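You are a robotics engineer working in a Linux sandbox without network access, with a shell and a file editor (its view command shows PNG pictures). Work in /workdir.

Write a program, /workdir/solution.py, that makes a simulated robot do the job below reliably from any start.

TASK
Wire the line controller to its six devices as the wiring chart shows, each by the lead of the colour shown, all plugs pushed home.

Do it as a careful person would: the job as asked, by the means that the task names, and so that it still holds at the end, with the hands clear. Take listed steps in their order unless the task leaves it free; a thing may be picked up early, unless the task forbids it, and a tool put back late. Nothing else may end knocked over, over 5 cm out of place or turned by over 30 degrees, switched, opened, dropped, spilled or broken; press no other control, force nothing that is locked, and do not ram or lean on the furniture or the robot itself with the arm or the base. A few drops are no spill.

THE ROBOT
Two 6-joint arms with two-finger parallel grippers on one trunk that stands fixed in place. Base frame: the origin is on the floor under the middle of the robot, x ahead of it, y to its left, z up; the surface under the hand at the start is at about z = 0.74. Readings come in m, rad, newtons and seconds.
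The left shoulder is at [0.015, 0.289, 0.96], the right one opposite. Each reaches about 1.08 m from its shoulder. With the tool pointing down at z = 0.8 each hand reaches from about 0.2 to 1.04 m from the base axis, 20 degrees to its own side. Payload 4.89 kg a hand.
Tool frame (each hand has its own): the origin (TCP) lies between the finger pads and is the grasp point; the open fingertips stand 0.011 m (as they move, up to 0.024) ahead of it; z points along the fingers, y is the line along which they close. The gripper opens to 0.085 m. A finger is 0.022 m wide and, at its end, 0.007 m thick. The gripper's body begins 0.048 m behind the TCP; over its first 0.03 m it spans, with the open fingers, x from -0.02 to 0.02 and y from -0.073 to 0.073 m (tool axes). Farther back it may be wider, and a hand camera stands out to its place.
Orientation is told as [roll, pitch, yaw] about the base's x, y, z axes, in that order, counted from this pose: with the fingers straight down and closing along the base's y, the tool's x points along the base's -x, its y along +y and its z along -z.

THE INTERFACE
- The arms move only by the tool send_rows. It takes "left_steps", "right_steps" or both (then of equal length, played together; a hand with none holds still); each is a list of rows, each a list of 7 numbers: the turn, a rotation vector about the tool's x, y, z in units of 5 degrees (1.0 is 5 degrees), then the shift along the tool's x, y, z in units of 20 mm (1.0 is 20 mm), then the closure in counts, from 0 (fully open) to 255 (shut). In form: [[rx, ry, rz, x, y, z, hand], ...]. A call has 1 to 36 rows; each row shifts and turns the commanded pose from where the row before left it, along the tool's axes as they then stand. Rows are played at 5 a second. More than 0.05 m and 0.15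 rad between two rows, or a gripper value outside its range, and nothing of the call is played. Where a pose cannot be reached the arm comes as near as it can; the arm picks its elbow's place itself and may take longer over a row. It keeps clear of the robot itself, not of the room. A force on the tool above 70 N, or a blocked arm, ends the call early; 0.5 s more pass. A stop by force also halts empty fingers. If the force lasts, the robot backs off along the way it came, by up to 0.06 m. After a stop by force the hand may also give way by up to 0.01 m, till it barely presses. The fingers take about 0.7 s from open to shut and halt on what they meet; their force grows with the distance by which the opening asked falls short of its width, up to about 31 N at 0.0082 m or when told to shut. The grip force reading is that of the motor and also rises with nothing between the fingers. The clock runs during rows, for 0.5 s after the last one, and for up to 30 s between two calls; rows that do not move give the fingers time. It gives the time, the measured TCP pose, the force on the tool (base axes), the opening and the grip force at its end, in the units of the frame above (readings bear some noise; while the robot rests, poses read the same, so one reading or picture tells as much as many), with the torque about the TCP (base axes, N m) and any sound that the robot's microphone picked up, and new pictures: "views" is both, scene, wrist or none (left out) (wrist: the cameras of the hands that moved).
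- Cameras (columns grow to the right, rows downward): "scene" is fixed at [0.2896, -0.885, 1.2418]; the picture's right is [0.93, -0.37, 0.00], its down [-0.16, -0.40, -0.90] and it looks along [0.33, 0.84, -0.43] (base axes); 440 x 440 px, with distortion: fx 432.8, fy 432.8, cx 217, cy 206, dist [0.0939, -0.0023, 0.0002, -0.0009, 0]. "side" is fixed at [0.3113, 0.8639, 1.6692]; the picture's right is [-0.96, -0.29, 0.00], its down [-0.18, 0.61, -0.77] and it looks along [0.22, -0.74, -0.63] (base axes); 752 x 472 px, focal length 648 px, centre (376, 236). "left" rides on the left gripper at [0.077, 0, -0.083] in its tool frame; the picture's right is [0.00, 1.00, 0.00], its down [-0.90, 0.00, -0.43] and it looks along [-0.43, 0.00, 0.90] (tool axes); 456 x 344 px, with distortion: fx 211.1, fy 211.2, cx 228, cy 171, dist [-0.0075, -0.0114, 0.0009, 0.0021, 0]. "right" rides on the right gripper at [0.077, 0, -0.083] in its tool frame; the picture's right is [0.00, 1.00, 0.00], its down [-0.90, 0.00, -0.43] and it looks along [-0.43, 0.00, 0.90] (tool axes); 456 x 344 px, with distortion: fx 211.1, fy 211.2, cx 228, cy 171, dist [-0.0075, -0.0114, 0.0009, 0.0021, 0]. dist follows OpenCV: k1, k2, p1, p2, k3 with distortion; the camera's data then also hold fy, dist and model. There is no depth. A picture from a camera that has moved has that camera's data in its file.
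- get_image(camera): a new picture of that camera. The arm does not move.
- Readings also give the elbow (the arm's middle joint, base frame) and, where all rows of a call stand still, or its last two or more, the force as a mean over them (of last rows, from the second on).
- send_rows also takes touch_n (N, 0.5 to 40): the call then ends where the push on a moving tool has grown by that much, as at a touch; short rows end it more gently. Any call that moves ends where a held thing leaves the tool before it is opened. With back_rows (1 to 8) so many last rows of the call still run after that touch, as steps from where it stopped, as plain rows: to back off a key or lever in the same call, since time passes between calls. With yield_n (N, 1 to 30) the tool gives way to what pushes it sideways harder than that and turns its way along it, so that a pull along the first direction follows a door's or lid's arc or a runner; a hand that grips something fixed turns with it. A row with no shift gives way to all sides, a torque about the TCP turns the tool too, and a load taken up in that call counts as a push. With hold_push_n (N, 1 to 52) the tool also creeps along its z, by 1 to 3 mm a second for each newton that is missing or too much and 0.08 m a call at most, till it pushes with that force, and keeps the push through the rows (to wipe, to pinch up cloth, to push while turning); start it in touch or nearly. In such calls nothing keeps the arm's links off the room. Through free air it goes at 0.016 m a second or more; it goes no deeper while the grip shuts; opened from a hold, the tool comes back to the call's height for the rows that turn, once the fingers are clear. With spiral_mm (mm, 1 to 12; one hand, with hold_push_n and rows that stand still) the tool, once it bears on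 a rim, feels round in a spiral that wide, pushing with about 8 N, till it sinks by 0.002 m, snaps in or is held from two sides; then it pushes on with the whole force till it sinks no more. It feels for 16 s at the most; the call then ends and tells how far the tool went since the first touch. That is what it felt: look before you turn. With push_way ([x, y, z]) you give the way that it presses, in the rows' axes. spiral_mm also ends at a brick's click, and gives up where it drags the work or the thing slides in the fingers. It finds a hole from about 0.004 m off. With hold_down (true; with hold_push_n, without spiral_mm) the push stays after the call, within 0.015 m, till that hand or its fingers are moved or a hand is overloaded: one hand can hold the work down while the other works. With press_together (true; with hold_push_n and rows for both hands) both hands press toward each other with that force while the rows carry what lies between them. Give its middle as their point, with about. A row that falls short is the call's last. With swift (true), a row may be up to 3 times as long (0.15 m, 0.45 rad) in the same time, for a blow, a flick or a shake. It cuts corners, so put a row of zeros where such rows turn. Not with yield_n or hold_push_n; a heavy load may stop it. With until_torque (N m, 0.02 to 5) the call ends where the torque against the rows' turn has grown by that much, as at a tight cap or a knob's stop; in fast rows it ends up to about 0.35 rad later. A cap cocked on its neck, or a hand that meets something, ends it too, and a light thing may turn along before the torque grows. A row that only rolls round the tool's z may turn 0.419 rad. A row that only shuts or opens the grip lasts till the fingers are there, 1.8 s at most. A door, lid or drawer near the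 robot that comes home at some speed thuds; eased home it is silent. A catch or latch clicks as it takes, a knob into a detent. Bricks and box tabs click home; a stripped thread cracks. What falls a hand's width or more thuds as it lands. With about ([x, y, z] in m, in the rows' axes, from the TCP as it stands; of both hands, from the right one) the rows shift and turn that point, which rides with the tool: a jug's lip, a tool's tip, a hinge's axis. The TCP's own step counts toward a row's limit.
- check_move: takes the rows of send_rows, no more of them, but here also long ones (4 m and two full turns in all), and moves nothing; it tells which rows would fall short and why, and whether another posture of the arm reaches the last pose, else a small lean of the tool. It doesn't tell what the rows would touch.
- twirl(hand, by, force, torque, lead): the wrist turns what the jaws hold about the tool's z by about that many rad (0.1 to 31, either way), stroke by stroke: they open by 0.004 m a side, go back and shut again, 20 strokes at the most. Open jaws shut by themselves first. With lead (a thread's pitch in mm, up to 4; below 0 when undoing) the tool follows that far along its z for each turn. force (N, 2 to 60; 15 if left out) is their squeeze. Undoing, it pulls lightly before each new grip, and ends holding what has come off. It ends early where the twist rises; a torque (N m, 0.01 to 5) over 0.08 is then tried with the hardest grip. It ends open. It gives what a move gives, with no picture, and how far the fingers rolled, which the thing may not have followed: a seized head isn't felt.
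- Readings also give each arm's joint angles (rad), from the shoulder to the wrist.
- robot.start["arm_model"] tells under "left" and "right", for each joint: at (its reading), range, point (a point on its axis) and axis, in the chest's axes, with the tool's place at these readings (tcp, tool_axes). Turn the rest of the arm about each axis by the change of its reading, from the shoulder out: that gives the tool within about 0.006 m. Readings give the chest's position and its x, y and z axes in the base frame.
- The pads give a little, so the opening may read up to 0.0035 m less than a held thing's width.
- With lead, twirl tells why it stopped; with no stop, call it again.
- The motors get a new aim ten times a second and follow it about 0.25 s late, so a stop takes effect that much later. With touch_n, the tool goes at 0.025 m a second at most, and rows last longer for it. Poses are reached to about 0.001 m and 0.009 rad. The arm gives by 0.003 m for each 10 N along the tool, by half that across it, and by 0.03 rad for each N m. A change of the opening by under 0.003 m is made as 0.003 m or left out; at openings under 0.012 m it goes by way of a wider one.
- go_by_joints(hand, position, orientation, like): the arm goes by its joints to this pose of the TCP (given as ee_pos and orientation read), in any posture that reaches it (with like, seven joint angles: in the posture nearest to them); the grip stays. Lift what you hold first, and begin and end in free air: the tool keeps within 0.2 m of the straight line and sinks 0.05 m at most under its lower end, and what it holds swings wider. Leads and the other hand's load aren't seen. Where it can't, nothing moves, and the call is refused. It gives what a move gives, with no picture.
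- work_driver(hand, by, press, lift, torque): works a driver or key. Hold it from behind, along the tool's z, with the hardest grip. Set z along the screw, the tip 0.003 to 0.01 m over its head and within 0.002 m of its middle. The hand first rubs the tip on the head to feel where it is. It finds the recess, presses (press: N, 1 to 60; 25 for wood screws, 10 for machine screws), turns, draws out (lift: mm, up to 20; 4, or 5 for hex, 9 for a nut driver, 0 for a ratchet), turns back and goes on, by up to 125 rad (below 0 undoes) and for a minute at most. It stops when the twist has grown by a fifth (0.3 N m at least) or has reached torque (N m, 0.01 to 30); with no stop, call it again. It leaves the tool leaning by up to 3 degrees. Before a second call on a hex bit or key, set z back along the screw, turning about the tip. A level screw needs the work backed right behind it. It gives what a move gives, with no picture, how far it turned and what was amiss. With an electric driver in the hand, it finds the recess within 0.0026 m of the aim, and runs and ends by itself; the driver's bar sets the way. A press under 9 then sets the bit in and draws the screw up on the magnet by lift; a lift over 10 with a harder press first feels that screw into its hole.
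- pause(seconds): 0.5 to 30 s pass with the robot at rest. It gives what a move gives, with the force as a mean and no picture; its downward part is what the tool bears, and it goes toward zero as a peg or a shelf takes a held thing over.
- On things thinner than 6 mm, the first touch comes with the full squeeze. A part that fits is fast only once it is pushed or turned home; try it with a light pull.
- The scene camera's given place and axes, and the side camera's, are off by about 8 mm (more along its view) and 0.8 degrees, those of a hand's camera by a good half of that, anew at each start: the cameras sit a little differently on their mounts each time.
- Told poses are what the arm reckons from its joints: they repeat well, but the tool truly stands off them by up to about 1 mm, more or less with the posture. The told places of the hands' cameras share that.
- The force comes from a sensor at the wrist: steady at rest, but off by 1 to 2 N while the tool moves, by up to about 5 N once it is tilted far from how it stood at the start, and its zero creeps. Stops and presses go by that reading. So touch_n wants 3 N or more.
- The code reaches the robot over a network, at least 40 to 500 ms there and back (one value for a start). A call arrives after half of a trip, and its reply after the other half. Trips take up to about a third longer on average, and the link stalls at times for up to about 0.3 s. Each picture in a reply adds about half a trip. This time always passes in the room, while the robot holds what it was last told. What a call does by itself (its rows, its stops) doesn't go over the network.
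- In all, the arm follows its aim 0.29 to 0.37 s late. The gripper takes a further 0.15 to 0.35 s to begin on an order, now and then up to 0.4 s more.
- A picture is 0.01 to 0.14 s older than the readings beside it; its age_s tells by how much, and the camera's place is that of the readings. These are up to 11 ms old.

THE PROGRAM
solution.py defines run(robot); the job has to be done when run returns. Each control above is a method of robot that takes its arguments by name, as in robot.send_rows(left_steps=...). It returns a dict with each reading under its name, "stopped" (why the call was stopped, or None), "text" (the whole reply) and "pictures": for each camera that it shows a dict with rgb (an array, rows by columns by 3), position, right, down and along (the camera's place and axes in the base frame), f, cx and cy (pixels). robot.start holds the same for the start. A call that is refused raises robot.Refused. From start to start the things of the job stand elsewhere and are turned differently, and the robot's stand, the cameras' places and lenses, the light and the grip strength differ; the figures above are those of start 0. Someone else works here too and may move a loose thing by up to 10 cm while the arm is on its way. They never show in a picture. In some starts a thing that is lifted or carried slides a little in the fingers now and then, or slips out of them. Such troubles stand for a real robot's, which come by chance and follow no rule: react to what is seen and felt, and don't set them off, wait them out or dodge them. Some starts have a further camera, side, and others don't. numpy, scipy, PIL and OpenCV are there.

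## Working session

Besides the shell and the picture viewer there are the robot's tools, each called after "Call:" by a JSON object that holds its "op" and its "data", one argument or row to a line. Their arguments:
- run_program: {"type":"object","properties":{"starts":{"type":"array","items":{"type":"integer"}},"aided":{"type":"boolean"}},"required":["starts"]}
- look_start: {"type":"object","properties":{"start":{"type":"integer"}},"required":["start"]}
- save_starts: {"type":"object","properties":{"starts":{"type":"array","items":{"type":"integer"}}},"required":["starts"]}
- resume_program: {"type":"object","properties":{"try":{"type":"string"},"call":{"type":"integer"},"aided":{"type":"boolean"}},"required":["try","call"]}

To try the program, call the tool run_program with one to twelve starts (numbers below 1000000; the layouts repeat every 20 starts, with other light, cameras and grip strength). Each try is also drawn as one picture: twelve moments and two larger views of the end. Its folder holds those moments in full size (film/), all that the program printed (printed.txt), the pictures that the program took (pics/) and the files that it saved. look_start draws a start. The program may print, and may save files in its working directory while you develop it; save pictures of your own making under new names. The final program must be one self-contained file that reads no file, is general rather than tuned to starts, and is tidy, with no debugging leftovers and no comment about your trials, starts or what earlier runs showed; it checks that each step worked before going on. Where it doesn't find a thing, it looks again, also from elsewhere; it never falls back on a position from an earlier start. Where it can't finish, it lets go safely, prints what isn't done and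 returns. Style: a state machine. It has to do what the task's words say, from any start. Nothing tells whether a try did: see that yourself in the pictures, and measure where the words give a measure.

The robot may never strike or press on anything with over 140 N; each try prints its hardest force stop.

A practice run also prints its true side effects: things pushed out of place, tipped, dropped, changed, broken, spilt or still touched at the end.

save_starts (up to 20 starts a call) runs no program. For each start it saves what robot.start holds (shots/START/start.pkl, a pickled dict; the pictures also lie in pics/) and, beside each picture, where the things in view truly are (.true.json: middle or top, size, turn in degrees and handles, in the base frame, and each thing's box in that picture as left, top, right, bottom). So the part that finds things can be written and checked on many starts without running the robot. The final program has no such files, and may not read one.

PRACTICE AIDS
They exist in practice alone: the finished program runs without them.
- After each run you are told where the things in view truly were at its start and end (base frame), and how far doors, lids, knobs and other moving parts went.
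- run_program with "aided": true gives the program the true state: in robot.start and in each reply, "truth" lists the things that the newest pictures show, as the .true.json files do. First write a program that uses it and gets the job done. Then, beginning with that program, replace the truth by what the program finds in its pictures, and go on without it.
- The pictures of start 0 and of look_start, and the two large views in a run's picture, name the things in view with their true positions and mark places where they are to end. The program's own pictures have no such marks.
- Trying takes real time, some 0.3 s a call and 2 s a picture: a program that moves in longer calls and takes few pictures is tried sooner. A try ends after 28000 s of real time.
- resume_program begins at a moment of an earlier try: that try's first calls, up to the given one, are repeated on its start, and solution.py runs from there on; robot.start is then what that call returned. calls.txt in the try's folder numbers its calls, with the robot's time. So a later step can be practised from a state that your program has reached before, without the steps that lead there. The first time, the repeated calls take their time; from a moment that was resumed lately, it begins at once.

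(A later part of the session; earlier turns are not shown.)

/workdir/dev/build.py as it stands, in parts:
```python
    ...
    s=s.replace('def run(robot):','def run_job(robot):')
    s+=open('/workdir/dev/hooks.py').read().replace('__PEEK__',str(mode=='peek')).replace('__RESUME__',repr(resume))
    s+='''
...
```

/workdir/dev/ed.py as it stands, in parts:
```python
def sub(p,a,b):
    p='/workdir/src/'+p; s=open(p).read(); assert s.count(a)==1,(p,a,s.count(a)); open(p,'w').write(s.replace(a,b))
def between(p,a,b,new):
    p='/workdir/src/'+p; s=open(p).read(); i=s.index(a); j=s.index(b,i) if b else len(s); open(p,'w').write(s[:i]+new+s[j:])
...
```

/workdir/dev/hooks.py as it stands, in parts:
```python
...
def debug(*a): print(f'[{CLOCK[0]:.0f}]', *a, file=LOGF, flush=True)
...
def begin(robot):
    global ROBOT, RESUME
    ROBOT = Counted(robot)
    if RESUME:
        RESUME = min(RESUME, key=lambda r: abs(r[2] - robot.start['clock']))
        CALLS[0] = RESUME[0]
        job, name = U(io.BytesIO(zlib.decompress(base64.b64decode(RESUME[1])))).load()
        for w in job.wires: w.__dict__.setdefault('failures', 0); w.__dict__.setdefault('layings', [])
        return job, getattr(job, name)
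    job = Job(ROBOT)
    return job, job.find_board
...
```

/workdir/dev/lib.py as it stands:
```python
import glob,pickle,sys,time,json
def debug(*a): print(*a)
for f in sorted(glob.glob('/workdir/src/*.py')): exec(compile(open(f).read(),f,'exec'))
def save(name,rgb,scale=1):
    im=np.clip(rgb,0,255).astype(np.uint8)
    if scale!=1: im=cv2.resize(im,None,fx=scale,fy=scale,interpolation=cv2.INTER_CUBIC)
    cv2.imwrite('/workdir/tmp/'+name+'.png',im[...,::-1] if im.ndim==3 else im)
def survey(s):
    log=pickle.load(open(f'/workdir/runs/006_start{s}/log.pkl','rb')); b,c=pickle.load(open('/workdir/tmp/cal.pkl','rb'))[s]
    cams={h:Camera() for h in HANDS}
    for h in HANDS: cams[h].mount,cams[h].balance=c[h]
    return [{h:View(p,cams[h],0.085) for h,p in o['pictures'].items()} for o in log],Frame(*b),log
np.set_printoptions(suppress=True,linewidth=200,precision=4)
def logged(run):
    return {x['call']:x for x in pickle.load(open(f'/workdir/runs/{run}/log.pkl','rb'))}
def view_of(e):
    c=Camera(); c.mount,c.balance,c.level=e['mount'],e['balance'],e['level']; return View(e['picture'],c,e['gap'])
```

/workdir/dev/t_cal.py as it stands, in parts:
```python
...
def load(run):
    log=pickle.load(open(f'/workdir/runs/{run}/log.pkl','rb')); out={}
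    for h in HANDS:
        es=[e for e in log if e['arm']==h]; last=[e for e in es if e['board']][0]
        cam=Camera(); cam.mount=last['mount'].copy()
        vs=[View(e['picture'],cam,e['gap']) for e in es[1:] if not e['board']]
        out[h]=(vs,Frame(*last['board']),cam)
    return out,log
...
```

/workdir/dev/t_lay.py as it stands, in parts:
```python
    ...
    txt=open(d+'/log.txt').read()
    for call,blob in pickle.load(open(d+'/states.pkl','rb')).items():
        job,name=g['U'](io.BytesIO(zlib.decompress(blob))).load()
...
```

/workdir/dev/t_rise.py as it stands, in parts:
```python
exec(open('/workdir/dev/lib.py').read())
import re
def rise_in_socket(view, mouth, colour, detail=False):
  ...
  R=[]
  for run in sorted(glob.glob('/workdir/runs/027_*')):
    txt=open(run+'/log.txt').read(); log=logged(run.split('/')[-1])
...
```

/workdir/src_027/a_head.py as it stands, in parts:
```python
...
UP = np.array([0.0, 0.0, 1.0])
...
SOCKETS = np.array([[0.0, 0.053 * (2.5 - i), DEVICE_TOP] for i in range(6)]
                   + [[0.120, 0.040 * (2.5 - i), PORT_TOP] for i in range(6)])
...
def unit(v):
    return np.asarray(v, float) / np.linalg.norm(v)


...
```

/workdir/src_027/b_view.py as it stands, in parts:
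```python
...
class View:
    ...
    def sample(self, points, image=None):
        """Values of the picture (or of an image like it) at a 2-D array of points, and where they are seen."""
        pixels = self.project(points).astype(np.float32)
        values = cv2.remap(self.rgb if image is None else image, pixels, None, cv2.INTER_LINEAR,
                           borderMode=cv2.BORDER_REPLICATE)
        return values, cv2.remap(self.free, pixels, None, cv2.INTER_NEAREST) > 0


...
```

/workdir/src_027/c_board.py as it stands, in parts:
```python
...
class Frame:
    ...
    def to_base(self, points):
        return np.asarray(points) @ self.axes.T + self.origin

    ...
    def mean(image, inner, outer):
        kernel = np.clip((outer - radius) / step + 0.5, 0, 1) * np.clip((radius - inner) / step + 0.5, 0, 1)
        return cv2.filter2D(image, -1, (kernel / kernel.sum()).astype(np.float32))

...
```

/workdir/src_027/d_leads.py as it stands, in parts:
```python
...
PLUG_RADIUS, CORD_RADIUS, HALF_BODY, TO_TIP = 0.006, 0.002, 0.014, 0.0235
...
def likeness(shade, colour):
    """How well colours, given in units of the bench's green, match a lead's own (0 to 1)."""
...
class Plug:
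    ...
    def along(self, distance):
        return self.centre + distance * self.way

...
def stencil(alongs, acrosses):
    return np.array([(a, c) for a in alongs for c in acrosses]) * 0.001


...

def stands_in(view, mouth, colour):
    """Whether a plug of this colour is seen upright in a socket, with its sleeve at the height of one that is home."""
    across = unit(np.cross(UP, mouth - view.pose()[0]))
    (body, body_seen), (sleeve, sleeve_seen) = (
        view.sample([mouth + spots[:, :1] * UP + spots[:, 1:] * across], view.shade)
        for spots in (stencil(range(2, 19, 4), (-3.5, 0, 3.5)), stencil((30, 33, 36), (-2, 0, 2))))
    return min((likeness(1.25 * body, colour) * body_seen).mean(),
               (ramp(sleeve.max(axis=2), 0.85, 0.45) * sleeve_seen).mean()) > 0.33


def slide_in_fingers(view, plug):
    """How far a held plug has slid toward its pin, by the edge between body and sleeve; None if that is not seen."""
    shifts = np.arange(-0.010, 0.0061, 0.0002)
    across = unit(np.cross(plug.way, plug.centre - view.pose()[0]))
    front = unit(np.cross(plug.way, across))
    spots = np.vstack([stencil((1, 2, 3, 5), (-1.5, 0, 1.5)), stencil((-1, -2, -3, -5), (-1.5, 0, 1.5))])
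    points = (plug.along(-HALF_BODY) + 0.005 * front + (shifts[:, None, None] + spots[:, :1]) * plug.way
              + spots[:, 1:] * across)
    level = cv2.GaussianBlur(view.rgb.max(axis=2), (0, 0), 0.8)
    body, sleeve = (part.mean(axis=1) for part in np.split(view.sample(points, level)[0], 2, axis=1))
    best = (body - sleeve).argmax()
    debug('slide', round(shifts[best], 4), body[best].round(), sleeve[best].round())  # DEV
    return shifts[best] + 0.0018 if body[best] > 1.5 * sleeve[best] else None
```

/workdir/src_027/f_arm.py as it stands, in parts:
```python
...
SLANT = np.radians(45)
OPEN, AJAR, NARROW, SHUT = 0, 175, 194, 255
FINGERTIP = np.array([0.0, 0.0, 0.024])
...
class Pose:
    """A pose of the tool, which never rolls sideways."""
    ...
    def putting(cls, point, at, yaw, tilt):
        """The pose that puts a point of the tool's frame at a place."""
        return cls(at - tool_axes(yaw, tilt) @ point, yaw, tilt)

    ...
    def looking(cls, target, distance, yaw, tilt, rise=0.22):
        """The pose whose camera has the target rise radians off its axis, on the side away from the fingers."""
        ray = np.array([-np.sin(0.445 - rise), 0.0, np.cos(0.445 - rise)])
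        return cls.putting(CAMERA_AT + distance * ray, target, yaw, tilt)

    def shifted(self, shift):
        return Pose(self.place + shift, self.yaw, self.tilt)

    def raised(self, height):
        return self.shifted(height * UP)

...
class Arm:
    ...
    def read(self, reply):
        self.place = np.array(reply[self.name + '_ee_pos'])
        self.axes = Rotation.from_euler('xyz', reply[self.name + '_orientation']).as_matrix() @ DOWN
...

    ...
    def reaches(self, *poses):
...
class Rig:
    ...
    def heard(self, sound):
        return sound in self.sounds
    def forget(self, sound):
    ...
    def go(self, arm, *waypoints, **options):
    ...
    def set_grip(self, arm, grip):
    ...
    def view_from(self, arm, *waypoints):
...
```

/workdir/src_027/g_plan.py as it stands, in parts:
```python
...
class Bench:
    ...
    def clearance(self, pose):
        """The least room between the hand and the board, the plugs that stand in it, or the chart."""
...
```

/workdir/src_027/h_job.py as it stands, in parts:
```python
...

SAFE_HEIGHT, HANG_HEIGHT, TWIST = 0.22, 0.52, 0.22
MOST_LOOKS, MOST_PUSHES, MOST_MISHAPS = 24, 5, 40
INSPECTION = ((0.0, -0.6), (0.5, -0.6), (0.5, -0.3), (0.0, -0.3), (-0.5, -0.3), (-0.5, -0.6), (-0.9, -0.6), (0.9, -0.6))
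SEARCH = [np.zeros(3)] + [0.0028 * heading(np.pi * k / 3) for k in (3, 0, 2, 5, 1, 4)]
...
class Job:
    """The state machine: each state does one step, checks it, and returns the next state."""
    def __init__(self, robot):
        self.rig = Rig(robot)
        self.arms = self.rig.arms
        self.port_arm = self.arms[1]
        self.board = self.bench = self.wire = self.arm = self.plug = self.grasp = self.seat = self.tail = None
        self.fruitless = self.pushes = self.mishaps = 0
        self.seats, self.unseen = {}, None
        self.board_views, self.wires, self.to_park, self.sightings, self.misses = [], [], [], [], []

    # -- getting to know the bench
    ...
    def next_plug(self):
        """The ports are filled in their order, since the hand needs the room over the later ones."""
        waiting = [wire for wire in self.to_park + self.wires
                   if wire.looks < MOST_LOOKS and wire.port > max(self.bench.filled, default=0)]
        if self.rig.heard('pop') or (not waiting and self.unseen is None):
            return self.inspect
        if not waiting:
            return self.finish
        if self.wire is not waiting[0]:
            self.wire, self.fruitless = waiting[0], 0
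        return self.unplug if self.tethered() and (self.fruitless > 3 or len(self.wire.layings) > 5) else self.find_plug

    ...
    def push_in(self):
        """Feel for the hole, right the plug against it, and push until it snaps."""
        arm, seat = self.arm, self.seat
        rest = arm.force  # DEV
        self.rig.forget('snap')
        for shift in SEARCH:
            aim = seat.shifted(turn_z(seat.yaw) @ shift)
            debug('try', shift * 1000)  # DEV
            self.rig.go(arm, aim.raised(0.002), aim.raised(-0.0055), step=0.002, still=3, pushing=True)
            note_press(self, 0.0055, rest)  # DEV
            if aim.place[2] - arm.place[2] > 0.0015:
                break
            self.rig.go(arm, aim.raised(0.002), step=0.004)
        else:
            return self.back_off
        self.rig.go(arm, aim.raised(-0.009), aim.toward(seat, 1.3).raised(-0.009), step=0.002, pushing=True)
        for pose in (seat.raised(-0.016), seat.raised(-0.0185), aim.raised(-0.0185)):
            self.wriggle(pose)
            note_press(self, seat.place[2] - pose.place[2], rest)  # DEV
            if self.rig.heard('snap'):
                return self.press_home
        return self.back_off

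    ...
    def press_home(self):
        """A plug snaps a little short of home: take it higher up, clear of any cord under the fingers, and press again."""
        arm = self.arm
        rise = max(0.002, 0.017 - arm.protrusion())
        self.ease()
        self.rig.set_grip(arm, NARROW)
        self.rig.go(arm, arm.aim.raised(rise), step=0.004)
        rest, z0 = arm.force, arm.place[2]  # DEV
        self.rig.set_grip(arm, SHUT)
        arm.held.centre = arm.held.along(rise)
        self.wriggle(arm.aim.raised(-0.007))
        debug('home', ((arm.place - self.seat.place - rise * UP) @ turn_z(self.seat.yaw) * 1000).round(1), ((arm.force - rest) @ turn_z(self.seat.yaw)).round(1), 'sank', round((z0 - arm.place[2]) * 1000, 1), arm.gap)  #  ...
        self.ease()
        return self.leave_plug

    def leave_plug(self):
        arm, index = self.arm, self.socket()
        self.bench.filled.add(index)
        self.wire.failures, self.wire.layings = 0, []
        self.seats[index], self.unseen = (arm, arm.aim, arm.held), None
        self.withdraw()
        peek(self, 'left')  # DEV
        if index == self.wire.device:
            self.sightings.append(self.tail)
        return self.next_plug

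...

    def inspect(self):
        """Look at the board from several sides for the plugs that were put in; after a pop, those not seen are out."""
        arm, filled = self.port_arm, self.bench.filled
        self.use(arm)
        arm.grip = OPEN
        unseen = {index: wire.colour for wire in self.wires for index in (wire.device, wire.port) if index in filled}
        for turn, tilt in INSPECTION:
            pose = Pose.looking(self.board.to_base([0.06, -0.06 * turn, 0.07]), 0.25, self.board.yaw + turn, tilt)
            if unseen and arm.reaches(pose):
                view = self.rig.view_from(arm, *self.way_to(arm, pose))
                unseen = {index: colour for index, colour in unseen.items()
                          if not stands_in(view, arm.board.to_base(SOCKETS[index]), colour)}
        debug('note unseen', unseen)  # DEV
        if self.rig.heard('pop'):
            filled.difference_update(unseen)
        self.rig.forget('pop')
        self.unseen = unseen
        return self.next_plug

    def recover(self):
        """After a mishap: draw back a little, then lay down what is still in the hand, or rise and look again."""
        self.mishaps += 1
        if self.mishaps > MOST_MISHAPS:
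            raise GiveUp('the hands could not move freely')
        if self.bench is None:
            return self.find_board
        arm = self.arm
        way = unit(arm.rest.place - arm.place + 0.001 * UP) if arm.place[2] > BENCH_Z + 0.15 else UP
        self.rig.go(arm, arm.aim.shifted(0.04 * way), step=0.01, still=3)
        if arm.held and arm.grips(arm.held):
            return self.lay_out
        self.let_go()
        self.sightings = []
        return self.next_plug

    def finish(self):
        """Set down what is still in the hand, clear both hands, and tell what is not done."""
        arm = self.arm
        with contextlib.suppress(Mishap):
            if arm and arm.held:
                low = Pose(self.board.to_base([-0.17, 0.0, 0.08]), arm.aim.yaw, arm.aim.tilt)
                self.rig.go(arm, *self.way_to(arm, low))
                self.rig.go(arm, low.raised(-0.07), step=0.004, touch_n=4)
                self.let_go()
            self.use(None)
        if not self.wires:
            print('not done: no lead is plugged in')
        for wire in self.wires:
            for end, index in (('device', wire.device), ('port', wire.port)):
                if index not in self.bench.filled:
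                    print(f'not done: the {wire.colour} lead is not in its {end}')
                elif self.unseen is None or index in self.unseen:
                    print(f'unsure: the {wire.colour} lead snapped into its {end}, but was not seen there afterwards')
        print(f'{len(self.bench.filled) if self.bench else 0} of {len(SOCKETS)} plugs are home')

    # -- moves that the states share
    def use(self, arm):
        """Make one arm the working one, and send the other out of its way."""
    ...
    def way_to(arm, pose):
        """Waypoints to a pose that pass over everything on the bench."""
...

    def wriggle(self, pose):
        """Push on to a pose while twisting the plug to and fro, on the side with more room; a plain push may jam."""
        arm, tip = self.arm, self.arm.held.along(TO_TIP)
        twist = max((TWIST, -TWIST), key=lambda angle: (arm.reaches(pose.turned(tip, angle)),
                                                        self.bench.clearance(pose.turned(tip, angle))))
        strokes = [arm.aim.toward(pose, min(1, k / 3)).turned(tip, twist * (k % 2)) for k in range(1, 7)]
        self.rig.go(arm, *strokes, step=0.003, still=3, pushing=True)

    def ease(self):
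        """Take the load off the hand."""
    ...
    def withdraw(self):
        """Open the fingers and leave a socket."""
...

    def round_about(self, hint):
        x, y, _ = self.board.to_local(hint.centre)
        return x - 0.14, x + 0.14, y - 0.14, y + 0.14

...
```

```bash
cd /workdir && cat dev/ed.py && python - <<'E'
exec(open('dev/ed.py').read())
between('d_leads.py','def stands_in(','def slide_in_fingers(','''def rise_in_socket(view, mouth, colour):
    """How clearly a plug of this colour is seen in a socket (0 to 1), and how far its black sleeve stands above home."""
    rises = np.arange(-0.003, 0.0091, 0.0002)
    across = unit(np.cross(UP, mouth - view.pose()[0]))
    layers = cv2.merge([likeness(1.25 * view.shade, colour), view.layers(colour)[..., 1]])

    def share(layer, radius, ups, acrosses):
        spots = stencil(ups, acrosses)
        points = mouth + radius * np.cross(UP, across) + (rises[:, None, None] + spots[:, :1]) * UP + spots[:, 1:] * across
        values, seen = view.sample(points, layers)
        return (values[..., layer] * seen).mean(axis=1)

    body = share(0, 0.005, range(8, 27, 3), (-3, 0, 3))
    foot = share(1, 0.0037, (28.5, 29.5, 30.5), (-1, 0, 1)) - share(1, 0.0037, (25.5, 26.5, 27.5), (-1, 0, 1))
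    top = share(1, 0.002, (36.5, 37.5, 38.5), (-0.5, 0.5)) - share(1, 0.002, (39.5, 40.5, 41.5), (-0.5, 0.5))
    best = (foot + top).argmax()
    return min(body[best], foot[best], 0.25 + top[best]), rises[best]


''')
sub(H,"INSPECTION = ((0.0, -0.6), (0.5, -0.6), (0.5, -0.3), (0.0, -0.3), (-0.5, -0.3), (-0.5, -0.6), (-0.9, -0.6), (0.9, -0.6))",
"INSPECTION = [(turn, tilt) for tilt in (-0.95, -0.7) for turn in (0.0, 0.3, 0.6, -0.3, -0.6)]")
between(H,'    def inspect(self):','    def recover(self):','''    def inspect(self):
        """Look along the board from several sides at the plugs that were put in; after a pop, those not seen are out."""
        arm, filled = self.port_arm, self.bench.filled
        self.use(arm)
        arm.grip = OPEN
        colours = {index: wire.colour for wire in self.wires for index in (wire.device, wire.port) if index in filled}
        readings = {index: [] for index in colours}
        for turn, tilt in INSPECTION:
            pose = Pose.looking(self.board.to_base([0.06, -0.06 * turn, 0.07]), 0.26, self.board.yaw + turn, tilt)
            if any(len(found) < 3 for found in readings.values()) and arm.reaches(pose):
                view = self.rig.view_from(arm, *self.way_to(arm, pose))
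                for index, colour in colours.items():
                    clearness, rise = rise_in_socket(view, arm.board.to_base(SOCKETS[index]), colour)
                    readings[index] += [rise] * (clearness > 0.45)
        self.rises = {index: np.median(found) for index, found in readings.items() if found}
        debug('note rises', {index: (1000 * np.array(found)).round(1).tolist() for index, found in readings.items()})  # DEV
        if self.rig.heard('pop'):
            filled.intersection_update(self.rises)
        self.rig.forget('pop')
        return self.next_plug

    def reseat(self):
        """A plug has been drawn up in its socket by its cord: take it from the front or from above, and press it home."""
        index = self.risen()[0]
        rise, self.rises = self.rises[index], None
        self.reseated.append(index)
        self.bench.filled.remove(index)
        options = [(arm, Pose.putting(FINGERTIP, arm.board.to_base(SOCKETS[index] + (0.016 + rise) * UP), arm.board.yaw, tilt))
                   for tilt in (-SLANT, -SLANT / 2, 0.0) for arm in self.arms[::-1]]
        options = [(arm, pose) for arm, pose in options if arm.reaches(pose, pose.raised(0.2)) and self.bench.clearance(pose) > 0.002]
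        self.bench.filled.add(index)
        debug('note reseat', index, rise, [(arm.name, round(pose.tilt, 2)) for arm, pose in options])  # DEV
        for arm, pose in options[:1]:
            self.use(arm)
            arm.grip = AJAR
            back = pose.shifted(-0.07 * pose.axes[:, 2])
            self.rig.go(arm, *self.way_to(arm, back.raised(0.13)), back, still=2)
            self.rig.view(arm)  # DEV
            if not self.rig.go(arm, pose, step=0.005, touch_n=12):
                self.rig.view(arm)  # DEV
                self.rig.set_grip(arm, SHUT)
                self.wriggle(pose.raised(-0.007 - rise), FINGERTIP)
                self.rig.view(arm)  # DEV
                self.ease()
            self.withdraw()
        return self.next_plug

''')
sub(H,'''        if self.rig.heard('pop') or (not waiting and self.unseen is None):
            return self.inspect
''','''        if self.rig.heard('pop') or (not waiting and self.rises is None):
            return self.inspect
        if self.risen():
            return self.reseat
''')
sub(H,'''        self.seats, self.unseen = {}, None
        self.board_views, self.wires, self.to_park, self.sightings, self.misses = [], [], [], [], []
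''','''        self.seats, self.rises = {}, None
        self.board_views, self.wires, self.to_park, self.sightings, self.misses, self.reseated = [], [], [], [], [], []
''')
sub(H,"self.seats[index], self.unseen = (arm, arm.aim, arm.held), None","self.seats[index], self.rises = (arm, arm.aim, arm.held), None")
sub(H,'''                elif self.unseen is None or index in self.unseen:
                    print(f'unsure: the {wire.colour} lead snapped into its {end}, but was not seen there afterwards')
        print(f'{len(self.bench.filled) if self.bench else 0} of {len(SOCKETS)} plugs are home')
''','''                elif index not in rises:
                    print(f'unsure: the {wire.colour} lead snapped into its {end}, but was not seen there afterwards')
                elif rises[index] > MOST_RISE:
                    print(f'not done: the {wire.colour} lead stands {1000 * rises[index]:.1f} mm high in its {end}')
        print(f'{sum(rise <= MOST_RISE for rise in rises.values())} of {len(SOCKETS)} plugs are seen to be home')
''')
sub(H,'''        """Set down what is still in the hand, clear both hands, and tell what is not done."""
        arm = self.arm
''','''        """Set down what is still in the hand, clear both hands, and tell what is not done."""
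        arm, rises = self.arm, self.rises or {}
''')
sub(H,"SAFE_HEIGHT, HANG_HEIGHT, TWIST = 0.22, 0.52, 0.22","SAFE_HEIGHT, HANG_HEIGHT, TWIST, MOST_RISE = 0.22, 0.52, 0.22, 0.0013")
sub(H,'''    def wriggle(self, pose):
        """Push on to a pose while twisting the plug to and fro, on the side with more room; a plain push may jam."""
        arm, tip = self.arm, self.arm.held.along(TO_TIP)
''','''    def wriggle(self, pose, tip):
        """Push on to a pose while twisting the plug to and fro, on the side with more room; a plain push may jam."""
        arm = self.arm
''')
sub(H,"            self.wriggle(pose)\n","            self.wriggle(pose, arm.held.along(TO_TIP))\n")
sub(H,"self.wriggle(arm.aim.raised(-0.007))","self.wriggle(arm.aim.raised(-0.007), arm.held.along(TO_TIP))")
sub(H,'''    def round_about(self, hint):''','''    def risen(self):
        """The sockets whose plugs were seen to stand high, and have not yet been pressed again twice."""
        return [index for index, rise in (self.rises or {}).items() if rise > MOST_RISE and self.reseated.count(index) < 2]

    def round_about(self, hint):''')
sub(H,'''        arm = self.arm
        way = unit(arm.rest.place''','''        arm = self.arm
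        if arm.grip == SHUT and not arm.held:
            self.rig.set_grip(arm, NARROW)
        way = unit(arm.rest.place''')
s=open('dev/hooks.py').read()
s=s.replace("        return job, getattr(job, name)","        job.__dict__.setdefault('rises', None); job.__dict__.setdefault('reseated', [])\n        return job, getattr(job, name)")
open('dev/hooks.py','w').write(s)
E
grep -n "unseen\|stands_in" src/*.py dev/fuzz.py
cat > dev/t_reseat.py <<'E'
exec(open('/workdir/dev/lib.py').read())
import zlib,io
class U(pickle.Unpickler):
    def persistent_load(self,key): return None if key in('NONE','ROBOT') else globals()[key]
for run in sorted(glob.glob('/workdir/runs/027_*')):
    st=pickle.load(open(run+'/states.pkl','rb')); job,name=U(io.BytesIO(zlib.decompress(st[max(st)]))).load()
    out=[]
    for index in range(12):
        job.bench.filled.remove(index)
        options = [(arm, Pose.putting(FINGERTIP, arm.board.to_base(SOCKETS[index] + (0.018) * UP), arm.board.yaw, tilt)) for tilt in (-SLANT, -SLANT / 2, 0.0) for arm in job.arms[::-1]]
        ok=[(a.name[0]+str(round(-np.degrees(p.tilt))),round(1000*job.bench.clearance(p))) for a,p in options if a.reaches(p,p.raised(.2)) and job.bench.clearance(p)>0.002]
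        out.append(ok[0] if ok else None); job.bench.filled.add(index)
    a=job.port_arm
    print(run[-3:],''.join('01'[a.reaches(Pose.looking(job.board.to_base([0.06, -0.06 * turn, 0.07]), 0.26, job.board.yaw + turn, tilt))] for turn,tilt in INSPECTION),' '.join(f'{o[0]}:{o[1]}' if o else '-' for o in out))
E
python dev/t_reseat.py
```

```text
def sub(p,a,b):
    p='/workdir/src/'+p; s=open(p).read(); assert s.count(a)==1,(p,a,s.count(a)); open(p,'w').write(s.replace(a,b))
def between(p,a,b,new):
    p='/workdir/src/'+p; s=open(p).read(); i=s.index(a); j=s.index(b,i) if b else len(s); open(p,'w').write(s[:i]+new+s[j:])
H='h_job.py'
dev/fuzz.py:48:    for name in ('slide_in_fingers','stands_in'):
200 1111111111 r45:8 r45:8 r45:8 r45:8 r45:8 r45:8 - - - - - -
201 1111111111 r45:8 r45:8 r45:8 r45:8 r45:8 r45:8 - - - - - -
202 1111111111 r45:8 r45:8 r45:8 r45:8 r45:8 r45:8 - - - - - -
203 1111111111 r45:8 r45:8 r45:8 r45:8 r45:8 r45:8 - - - - - -
205 1111111111 r45:8 r45:8 r45:8 r45:8 r45:8 r45:8 - - - - - -
208 1111111111 r45:8 r45:8 r45:8 r45:8 r45:8 r45:8 - - - - - -
211 1111111111 r45:8 r45:8 r45:8 r45:8 r45:8 r45:8 - - - - - -
213 1111111111 r45:8 r45:8 r45:8 r45:8 r45:8 r45:8 - - - - - -
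214 1111111111 r45:8 r45:8 r45:8 r45:8 r45:8 r45:8 - - - - - -
216 1111111111 r45:8 r45:8 r45:8 r45:8 r45:8 r45:8 - - - - - -
217 1111111111 r45:8 r45:8 r45:8 r45:8 r45:8 r45:8 - - - - - -
219 1111011111 r45:8 r45:8 r45:8 r45:8 r45:8 r45:8 - - - - - -
```

```bash
cd /workdir && python - <<'E'
exec(open('dev/ed.py').read())
between(H,"        self.bench.filled.remove(index)\n        options = [(arm, Pose.putting(FINGERTIP","            self.use(arm)\n            arm.grip = AJAR\n            back = pose","""        yaw, tilt = (0.0, -SLANT) if index < 6 else (np.pi / 2, 0.0)
        yaw = getattr(self, 'yaws', {}).get(index, yaw)  # DEV
        options = [(arm, Pose.putting(FINGERTIP, arm.board.to_base(SOCKETS[index] + (0.016 + rise) * UP),
                                      arm.board.yaw - arm.side * yaw, tilt - lean))
                   for lean in (0.0, 0.3) for arm in self.arms[::-1]]
        options = [(arm, pose) for arm, pose in options if arm.reaches(pose, pose.raised(0.2))]
        debug('note reseat', index, rise, [(arm.name, round(pose.tilt, 2)) for arm, pose in options])  # DEV
        for arm, pose in options[:1]:
""")
E
cat > dev/t_reseat.py <<'E'
exec(open('/workdir/dev/lib.py').read())
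import zlib,io
class U(pickle.Unpickler):
    def persistent_load(self,key): return None if key in('NONE','ROBOT') else globals()[key]
for run in sorted(glob.glob('/workdir/runs/027_*')):
  st=pickle.load(open(run+'/states.pkl','rb')); job,name=U(io.BytesIO(zlib.decompress(st[max(st)]))).load()
  for yw in (np.pi/2,0):
    out=[]
    for index in range(6,12):
        job.bench.filled.remove(index)
        options = [(arm, Pose.putting(FINGERTIP, arm.board.to_base(SOCKETS[index] + (0.018) * UP), arm.board.yaw-arm.side*yw, -lean)) for lean in (0,.3) for arm in job.arms[::-1]]
        ok=[(a.name[0]+str(round(-np.degrees(p.tilt))),round(1000*job.bench.clearance(p))) for a,p in options if a.reaches(p,p.raised(.2))]
        out.append(ok[0] if ok else None); job.bench.filled.add(index)
    print(run[-3:],job.board.origin[:2].round(2),round(yw,1),' '.join(f'{o[0]}:{o[1]}' if o else '-' for o in out))
E
python dev/t_reseat.py
```

```text
200 [ 0.68 -0.14] 1.6 r0:11 r0:11 r0:11 r0:11 r0:11 r0:11
200 [ 0.68 -0.14] 0 r0:-10 r0:-10 r0:-10 r0:-10 r0:-10 r0:-10
201 [0.68 0.02] 1.6 l0:9 l0:9 l0:9 r0:11 r0:11 r0:11
201 [0.68 0.02] 0 l0:-12 l0:-12 l0:-12 r0:-10 r0:-10 r0:-10
202 [ 0.58 -0.08] 1.6 r0:11 r0:11 r0:11 r0:11 r0:11 r0:11
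202 [ 0.58 -0.08] 0 r0:-10 r0:-10 r0:-10 r0:-10 r0:-10 r0:-10
203 [ 0.68 -0.14] 1.6 r0:11 r0:11 r0:11 r0:11 r0:11 r0:11
203 [ 0.68 -0.14] 0 r0:-10 r0:-10 r0:-10 r0:-10 r0:-10 r0:-10
205 [ 0.68 -0.09] 1.6 l0:12 r0:11 r0:11 r0:11 r0:11 r0:11
205 [ 0.68 -0.09] 0 l0:-9 r0:-10 r0:-10 r0:-10 r0:-10 r0:-10
208 [0.63 0.02] 1.6 l0:10 r0:11 r0:11 r0:11 r0:11 r0:11
208 [0.63 0.02] 0 l0:-11 r0:-10 r0:-10 r0:-10 r0:-10 r0:-10
211 [ 0.68 -0.08] 1.6 l0:11 r0:11 r0:11 r0:11 r0:11 r0:11
211 [ 0.68 -0.08] 0 l0:-9 r0:-10 r0:-10 r0:-10 r0:-10 r0:-10
213 [ 0.63 -0.08] 1.6 r0:11 r0:11 r0:11 r0:11 r0:11 r0:11
213 [ 0.63 -0.08] 0 r0:-10 r0:-10 r0:-10 r0:-10 r0:-10 r0:-10
214 [0.73 0.06] 1.6 l0:12 l0:10 l17:0 l17:0 l17:0 r17:19
214 [0.73 0.06] 0 l0:-9 l0:-10 l17:-11 r17:-10 r17:-10 r17:-10
216 [0.68 0.06] 1.6 l0:12 l0:10 l0:10 l0:10 l0:10 r0:11
216 [0.68 0.06] 0 l0:-9 l0:-11 l0:-11 l0:-11 l0:-11 r0:-10
217 [ 0.73 -0.04] 1.6 l17:18 l17:0 r17:0 r17:0 r17:0 r0:11
217 [ 0.73 -0.04] 0 r17:-10 r17:-10 r17:-10 r17:-10 r17:-10 r0:-10
219 [0.58 0.06] 1.6 l0:13 r0:11 r0:11 r0:11 r0:11 r0:11
219 [0.58 0.06] 0 l0:-8 r0:-10 r0:-10 r0:-10 r0:-10 r0:-10
```

```bash
cd /workdir && cat > dev/x_lift.py <<'E'

_finish = Job.finish
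ROUNDS = [[(7, 0.005, 0.0), (9, 0.006, np.pi / 2), (0, 0.004, 0.0)], [(6, 0.007, np.pi / 2), (10, 0.004, 0.0), (3, 0.011, 0.0)], [(8, 0.011, 0.0), (11, 0.005, np.pi / 2)]]
def finish(self):
    if not ROUNDS or not self.rises: return _finish(self)
    self.yaws = {}
    arm = self.port_arm
    for index, lift, yaw in ROUNDS.pop(0):
        self.yaws[index] = yaw
        pose = Pose.putting(FINGERTIP, arm.board.to_base(SOCKETS[index] + 0.016 * UP), arm.board.yaw + yaw, -SLANT if index < 6 else 0.0)
        arm.grip = AJAR
        back = pose.shifted(-0.07 * pose.axes[:, 2])
        self.rig.go(arm, *self.way_to(arm, back.raised(0.13)), back, still=2)
        debug('LIFT', index, 'touched', self.rig.go(arm, pose, step=0.005, touch_n=12))
        self.rig.set_grip(arm, SHUT)
        self.rig.view(arm)
        z = arm.place[2]
        self.rig.go(arm, pose.raised(lift), step=0.002, still=3)
        debug('LIFT', index, 'by', round(1000 * (arm.place[2] - z), 1), arm.force, arm.gap)
        self.withdraw()
    self.rises = None
    return self.next_plug
Job.finish = finish
E
python dev/build.py dev +dev/x_lift.py resume=027_start213:464
```

```text
1564 lines
```

Call:
{"op": "resume_program", "data": {
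  "try": "027_start213",
  "call": 464,
  "aided": true
}}

```text
start 213: the program ran to its end; ended at 1026 s after 2 calls; force stops 0; side effects: none; picture: runs/028_start213/film.png
truly, at the start (base frame, m): red lead middle [0.588, 0.243, 0.743]; red plug middle [0.474, 0.256, 0.746], turned -89.0 degrees; red plug middle [0.475, 0.225, 0.746], turned -89.0 degrees; white lead middle [0.571, -0.225, 0.765]; white plug middle [0.469, -0.261, 0.746], turned -56.0 degrees; white plug middle [0.486, -0.288, 0.746], turned -56.0 degrees; blue lead middle [0.593, 0.048, 0.762]; blue plug middle [0.492, 0.053, 0.746], turned -89.0 degrees; blue plug middle [0.492, 0.022, 0.746], turned -92.0 degrees; yellow lead middle [0.677, -0.34, 0.744]; yellow plug middle [0.562, -0.381, 0.746], turned -64.0 degrees; yellow plug middle [0.594, -0.407, 0.746], turned -67.0 degrees; purple lead middle [0.747, 0.234, 0.743]; purple plug middle [0.639, 0.196, 0.746], turned -62.0 degrees; purple plug middle [0.654, 0.167, 0.746], turned -62.0 degrees; orange lead middle [0.694, -0.309, 0.743]
truly, at the end (base frame, m): red lead middle [0.708, 0.019, 0.8]; red plug middle [0.629, -0.058, 0.788], turned -133.0 degrees; red plug middle [0.749, 0.015, 0.802], turned 11.0 degrees; white lead middle [0.721, 0.049, 0.827]; white plug middle [0.629, 0.048, 0.788], turned -66.0 degrees; white plug middle [0.749, -0.025, 0.802], turned 173.0 degrees; blue lead middle [0.721, -0.168, 0.843]; blue plug middle [0.63, -0.164, 0.791], turned 137.0 degrees; blue plug middle [0.749, -0.066, 0.803], turned -159.0 degrees; yellow lead middle [0.718, -0.011, 0.85]; yellow plug middle [0.749, -0.105, 0.802], turned -38.0 degrees; yellow plug middle [0.63, -0.005, 0.788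], turned -82.0 degrees; purple lead middle [0.676, -0.123, 0.827]; purple plug middle [0.749, -0.145, 0.802], turned -164.0 degrees; purple plug middle [0.629, -0.217, 0.788], turned -116.0 degrees; orange lead middle [0.716, -0.102, 0.835]
Traceback (most recent call last):
  File "solution.py", line 1539, in run
    try: run_job(robot)
         ~~~~~~~^^^^^^^
  File "solution.py", line 1464, in run_job
    state = state()
  File "solution.py", line 1153, in inspect
    readings[index] += [rise] * (clearness > 0.45)
                       ~~~~~~~^~~~~~~~~~~~~~~~~~~~
TypeError: can't multiply sequence by non-int of type 'numpy.bool'
```

```bash
cd /workdir && python - <<'E'
exec(open('dev/ed.py').read())
sub(H,"                    readings[index] += [rise] * (clearness > 0.45)\n","                    if clearness > 0.45:\n                        readings[index].append(rise)\n")
E
python dev/build.py dev +dev/x_lift.py resume=027_start213:464
```

```text
1565 lines
```

Call:
{"op": "resume_program", "data": {
  "try": "027_start213",
  "call": 464,
  "aided": true
}}

```text
start 213: the program ran to its end; ended at 1364 s after 188 calls; force stops 4, the hardest at 85 N; side effects: none; picture: runs/029_start213/film.png
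truly, at the start (base frame, m): red lead middle [0.588, 0.243, 0.743]; red plug middle [0.474, 0.256, 0.746], turned -89.0 degrees; red plug middle [0.475, 0.225, 0.746], turned -89.0 degrees; white lead middle [0.571, -0.225, 0.765]; white plug middle [0.469, -0.261, 0.746], turned -56.0 degrees; white plug middle [0.486, -0.288, 0.746], turned -56.0 degrees; blue lead middle [0.593, 0.048, 0.762]; blue plug middle [0.492, 0.053, 0.746], turned -89.0 degrees; blue plug middle [0.492, 0.022, 0.746], turned -92.0 degrees; yellow lead middle [0.677, -0.34, 0.744]; yellow plug middle [0.562, -0.381, 0.746], turned -64.0 degrees; yellow plug middle [0.594, -0.407, 0.746], turned -67.0 degrees; purple lead middle [0.747, 0.234, 0.743]; purple plug middle [0.639, 0.196, 0.746], turned -62.0 degrees; purple plug middle [0.654, 0.167, 0.746], turned -62.0 degrees; orange lead middle [0.694, -0.309, 0.743]
truly, at the end (base frame, m): red lead middle [0.7, 0.024, 0.8]; red plug middle [0.629, -0.058, 0.788], turned -133.0 degrees; red plug middle [0.749, 0.015, 0.802], turned 10.0 degrees; white lead middle [0.701, 0.048, 0.788]; white plug middle [0.629, 0.048, 0.788], turned -66.0 degrees; white plug middle [0.685, -0.014, 0.757], turned 51.0 degrees; blue lead middle [0.725, -0.164, 0.825]; blue plug middle [0.629, -0.164, 0.788], turned 140.0 degrees; blue plug middle [0.743, -0.057, 0.809], turned -127.0 degrees; yellow lead middle [0.721, -0.008, 0.81]; yellow plug middle [0.749, -0.106, 0.803], turned -38.0 degrees; yellow plug middle [0.629, -0.005, 0.789], turned -85.0 degrees; purple lead middle [0.678, -0.143, 0.801]; purple plug middle [0.748, -0.145, 0.802], turned -164.0 degrees; purple plug middle [0.629, -0.217, 0.788], turned -115.0 degrees; orange lead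 middle [0.727, -0.108, 0.815]
mishap: stopped in row 6 (right hand): the force on the tool passed its limit at 70 N (the readings are from after the stop); the commanded pose is now the measured one
mishap: stopped in row 6 (right hand): the force on the tool passed its limit at 85 N (the readings are from after the stop); the commanded pose is now the measured one
mishap: stopped in row 6 (right hand): the force on the tool passed its limit at 82 N (the readings are from after the stop); the commanded pose is now the measured one
mishap: stopped in row 6 (right hand): the force on the tool passed its limit at 80 N (the readings are from after the stop); the commanded pose is now the measured one
not done: the white lead is not in its port
not done: the blue lead is not in its port
not done: the orange lead is not in its device
9 of 12 plugs are seen to be home
END 1364 filled [0, 1, 2, 4, 5, 6, 9, 10, 11] looks [2, 3, 3, 2, 2, 2]
```

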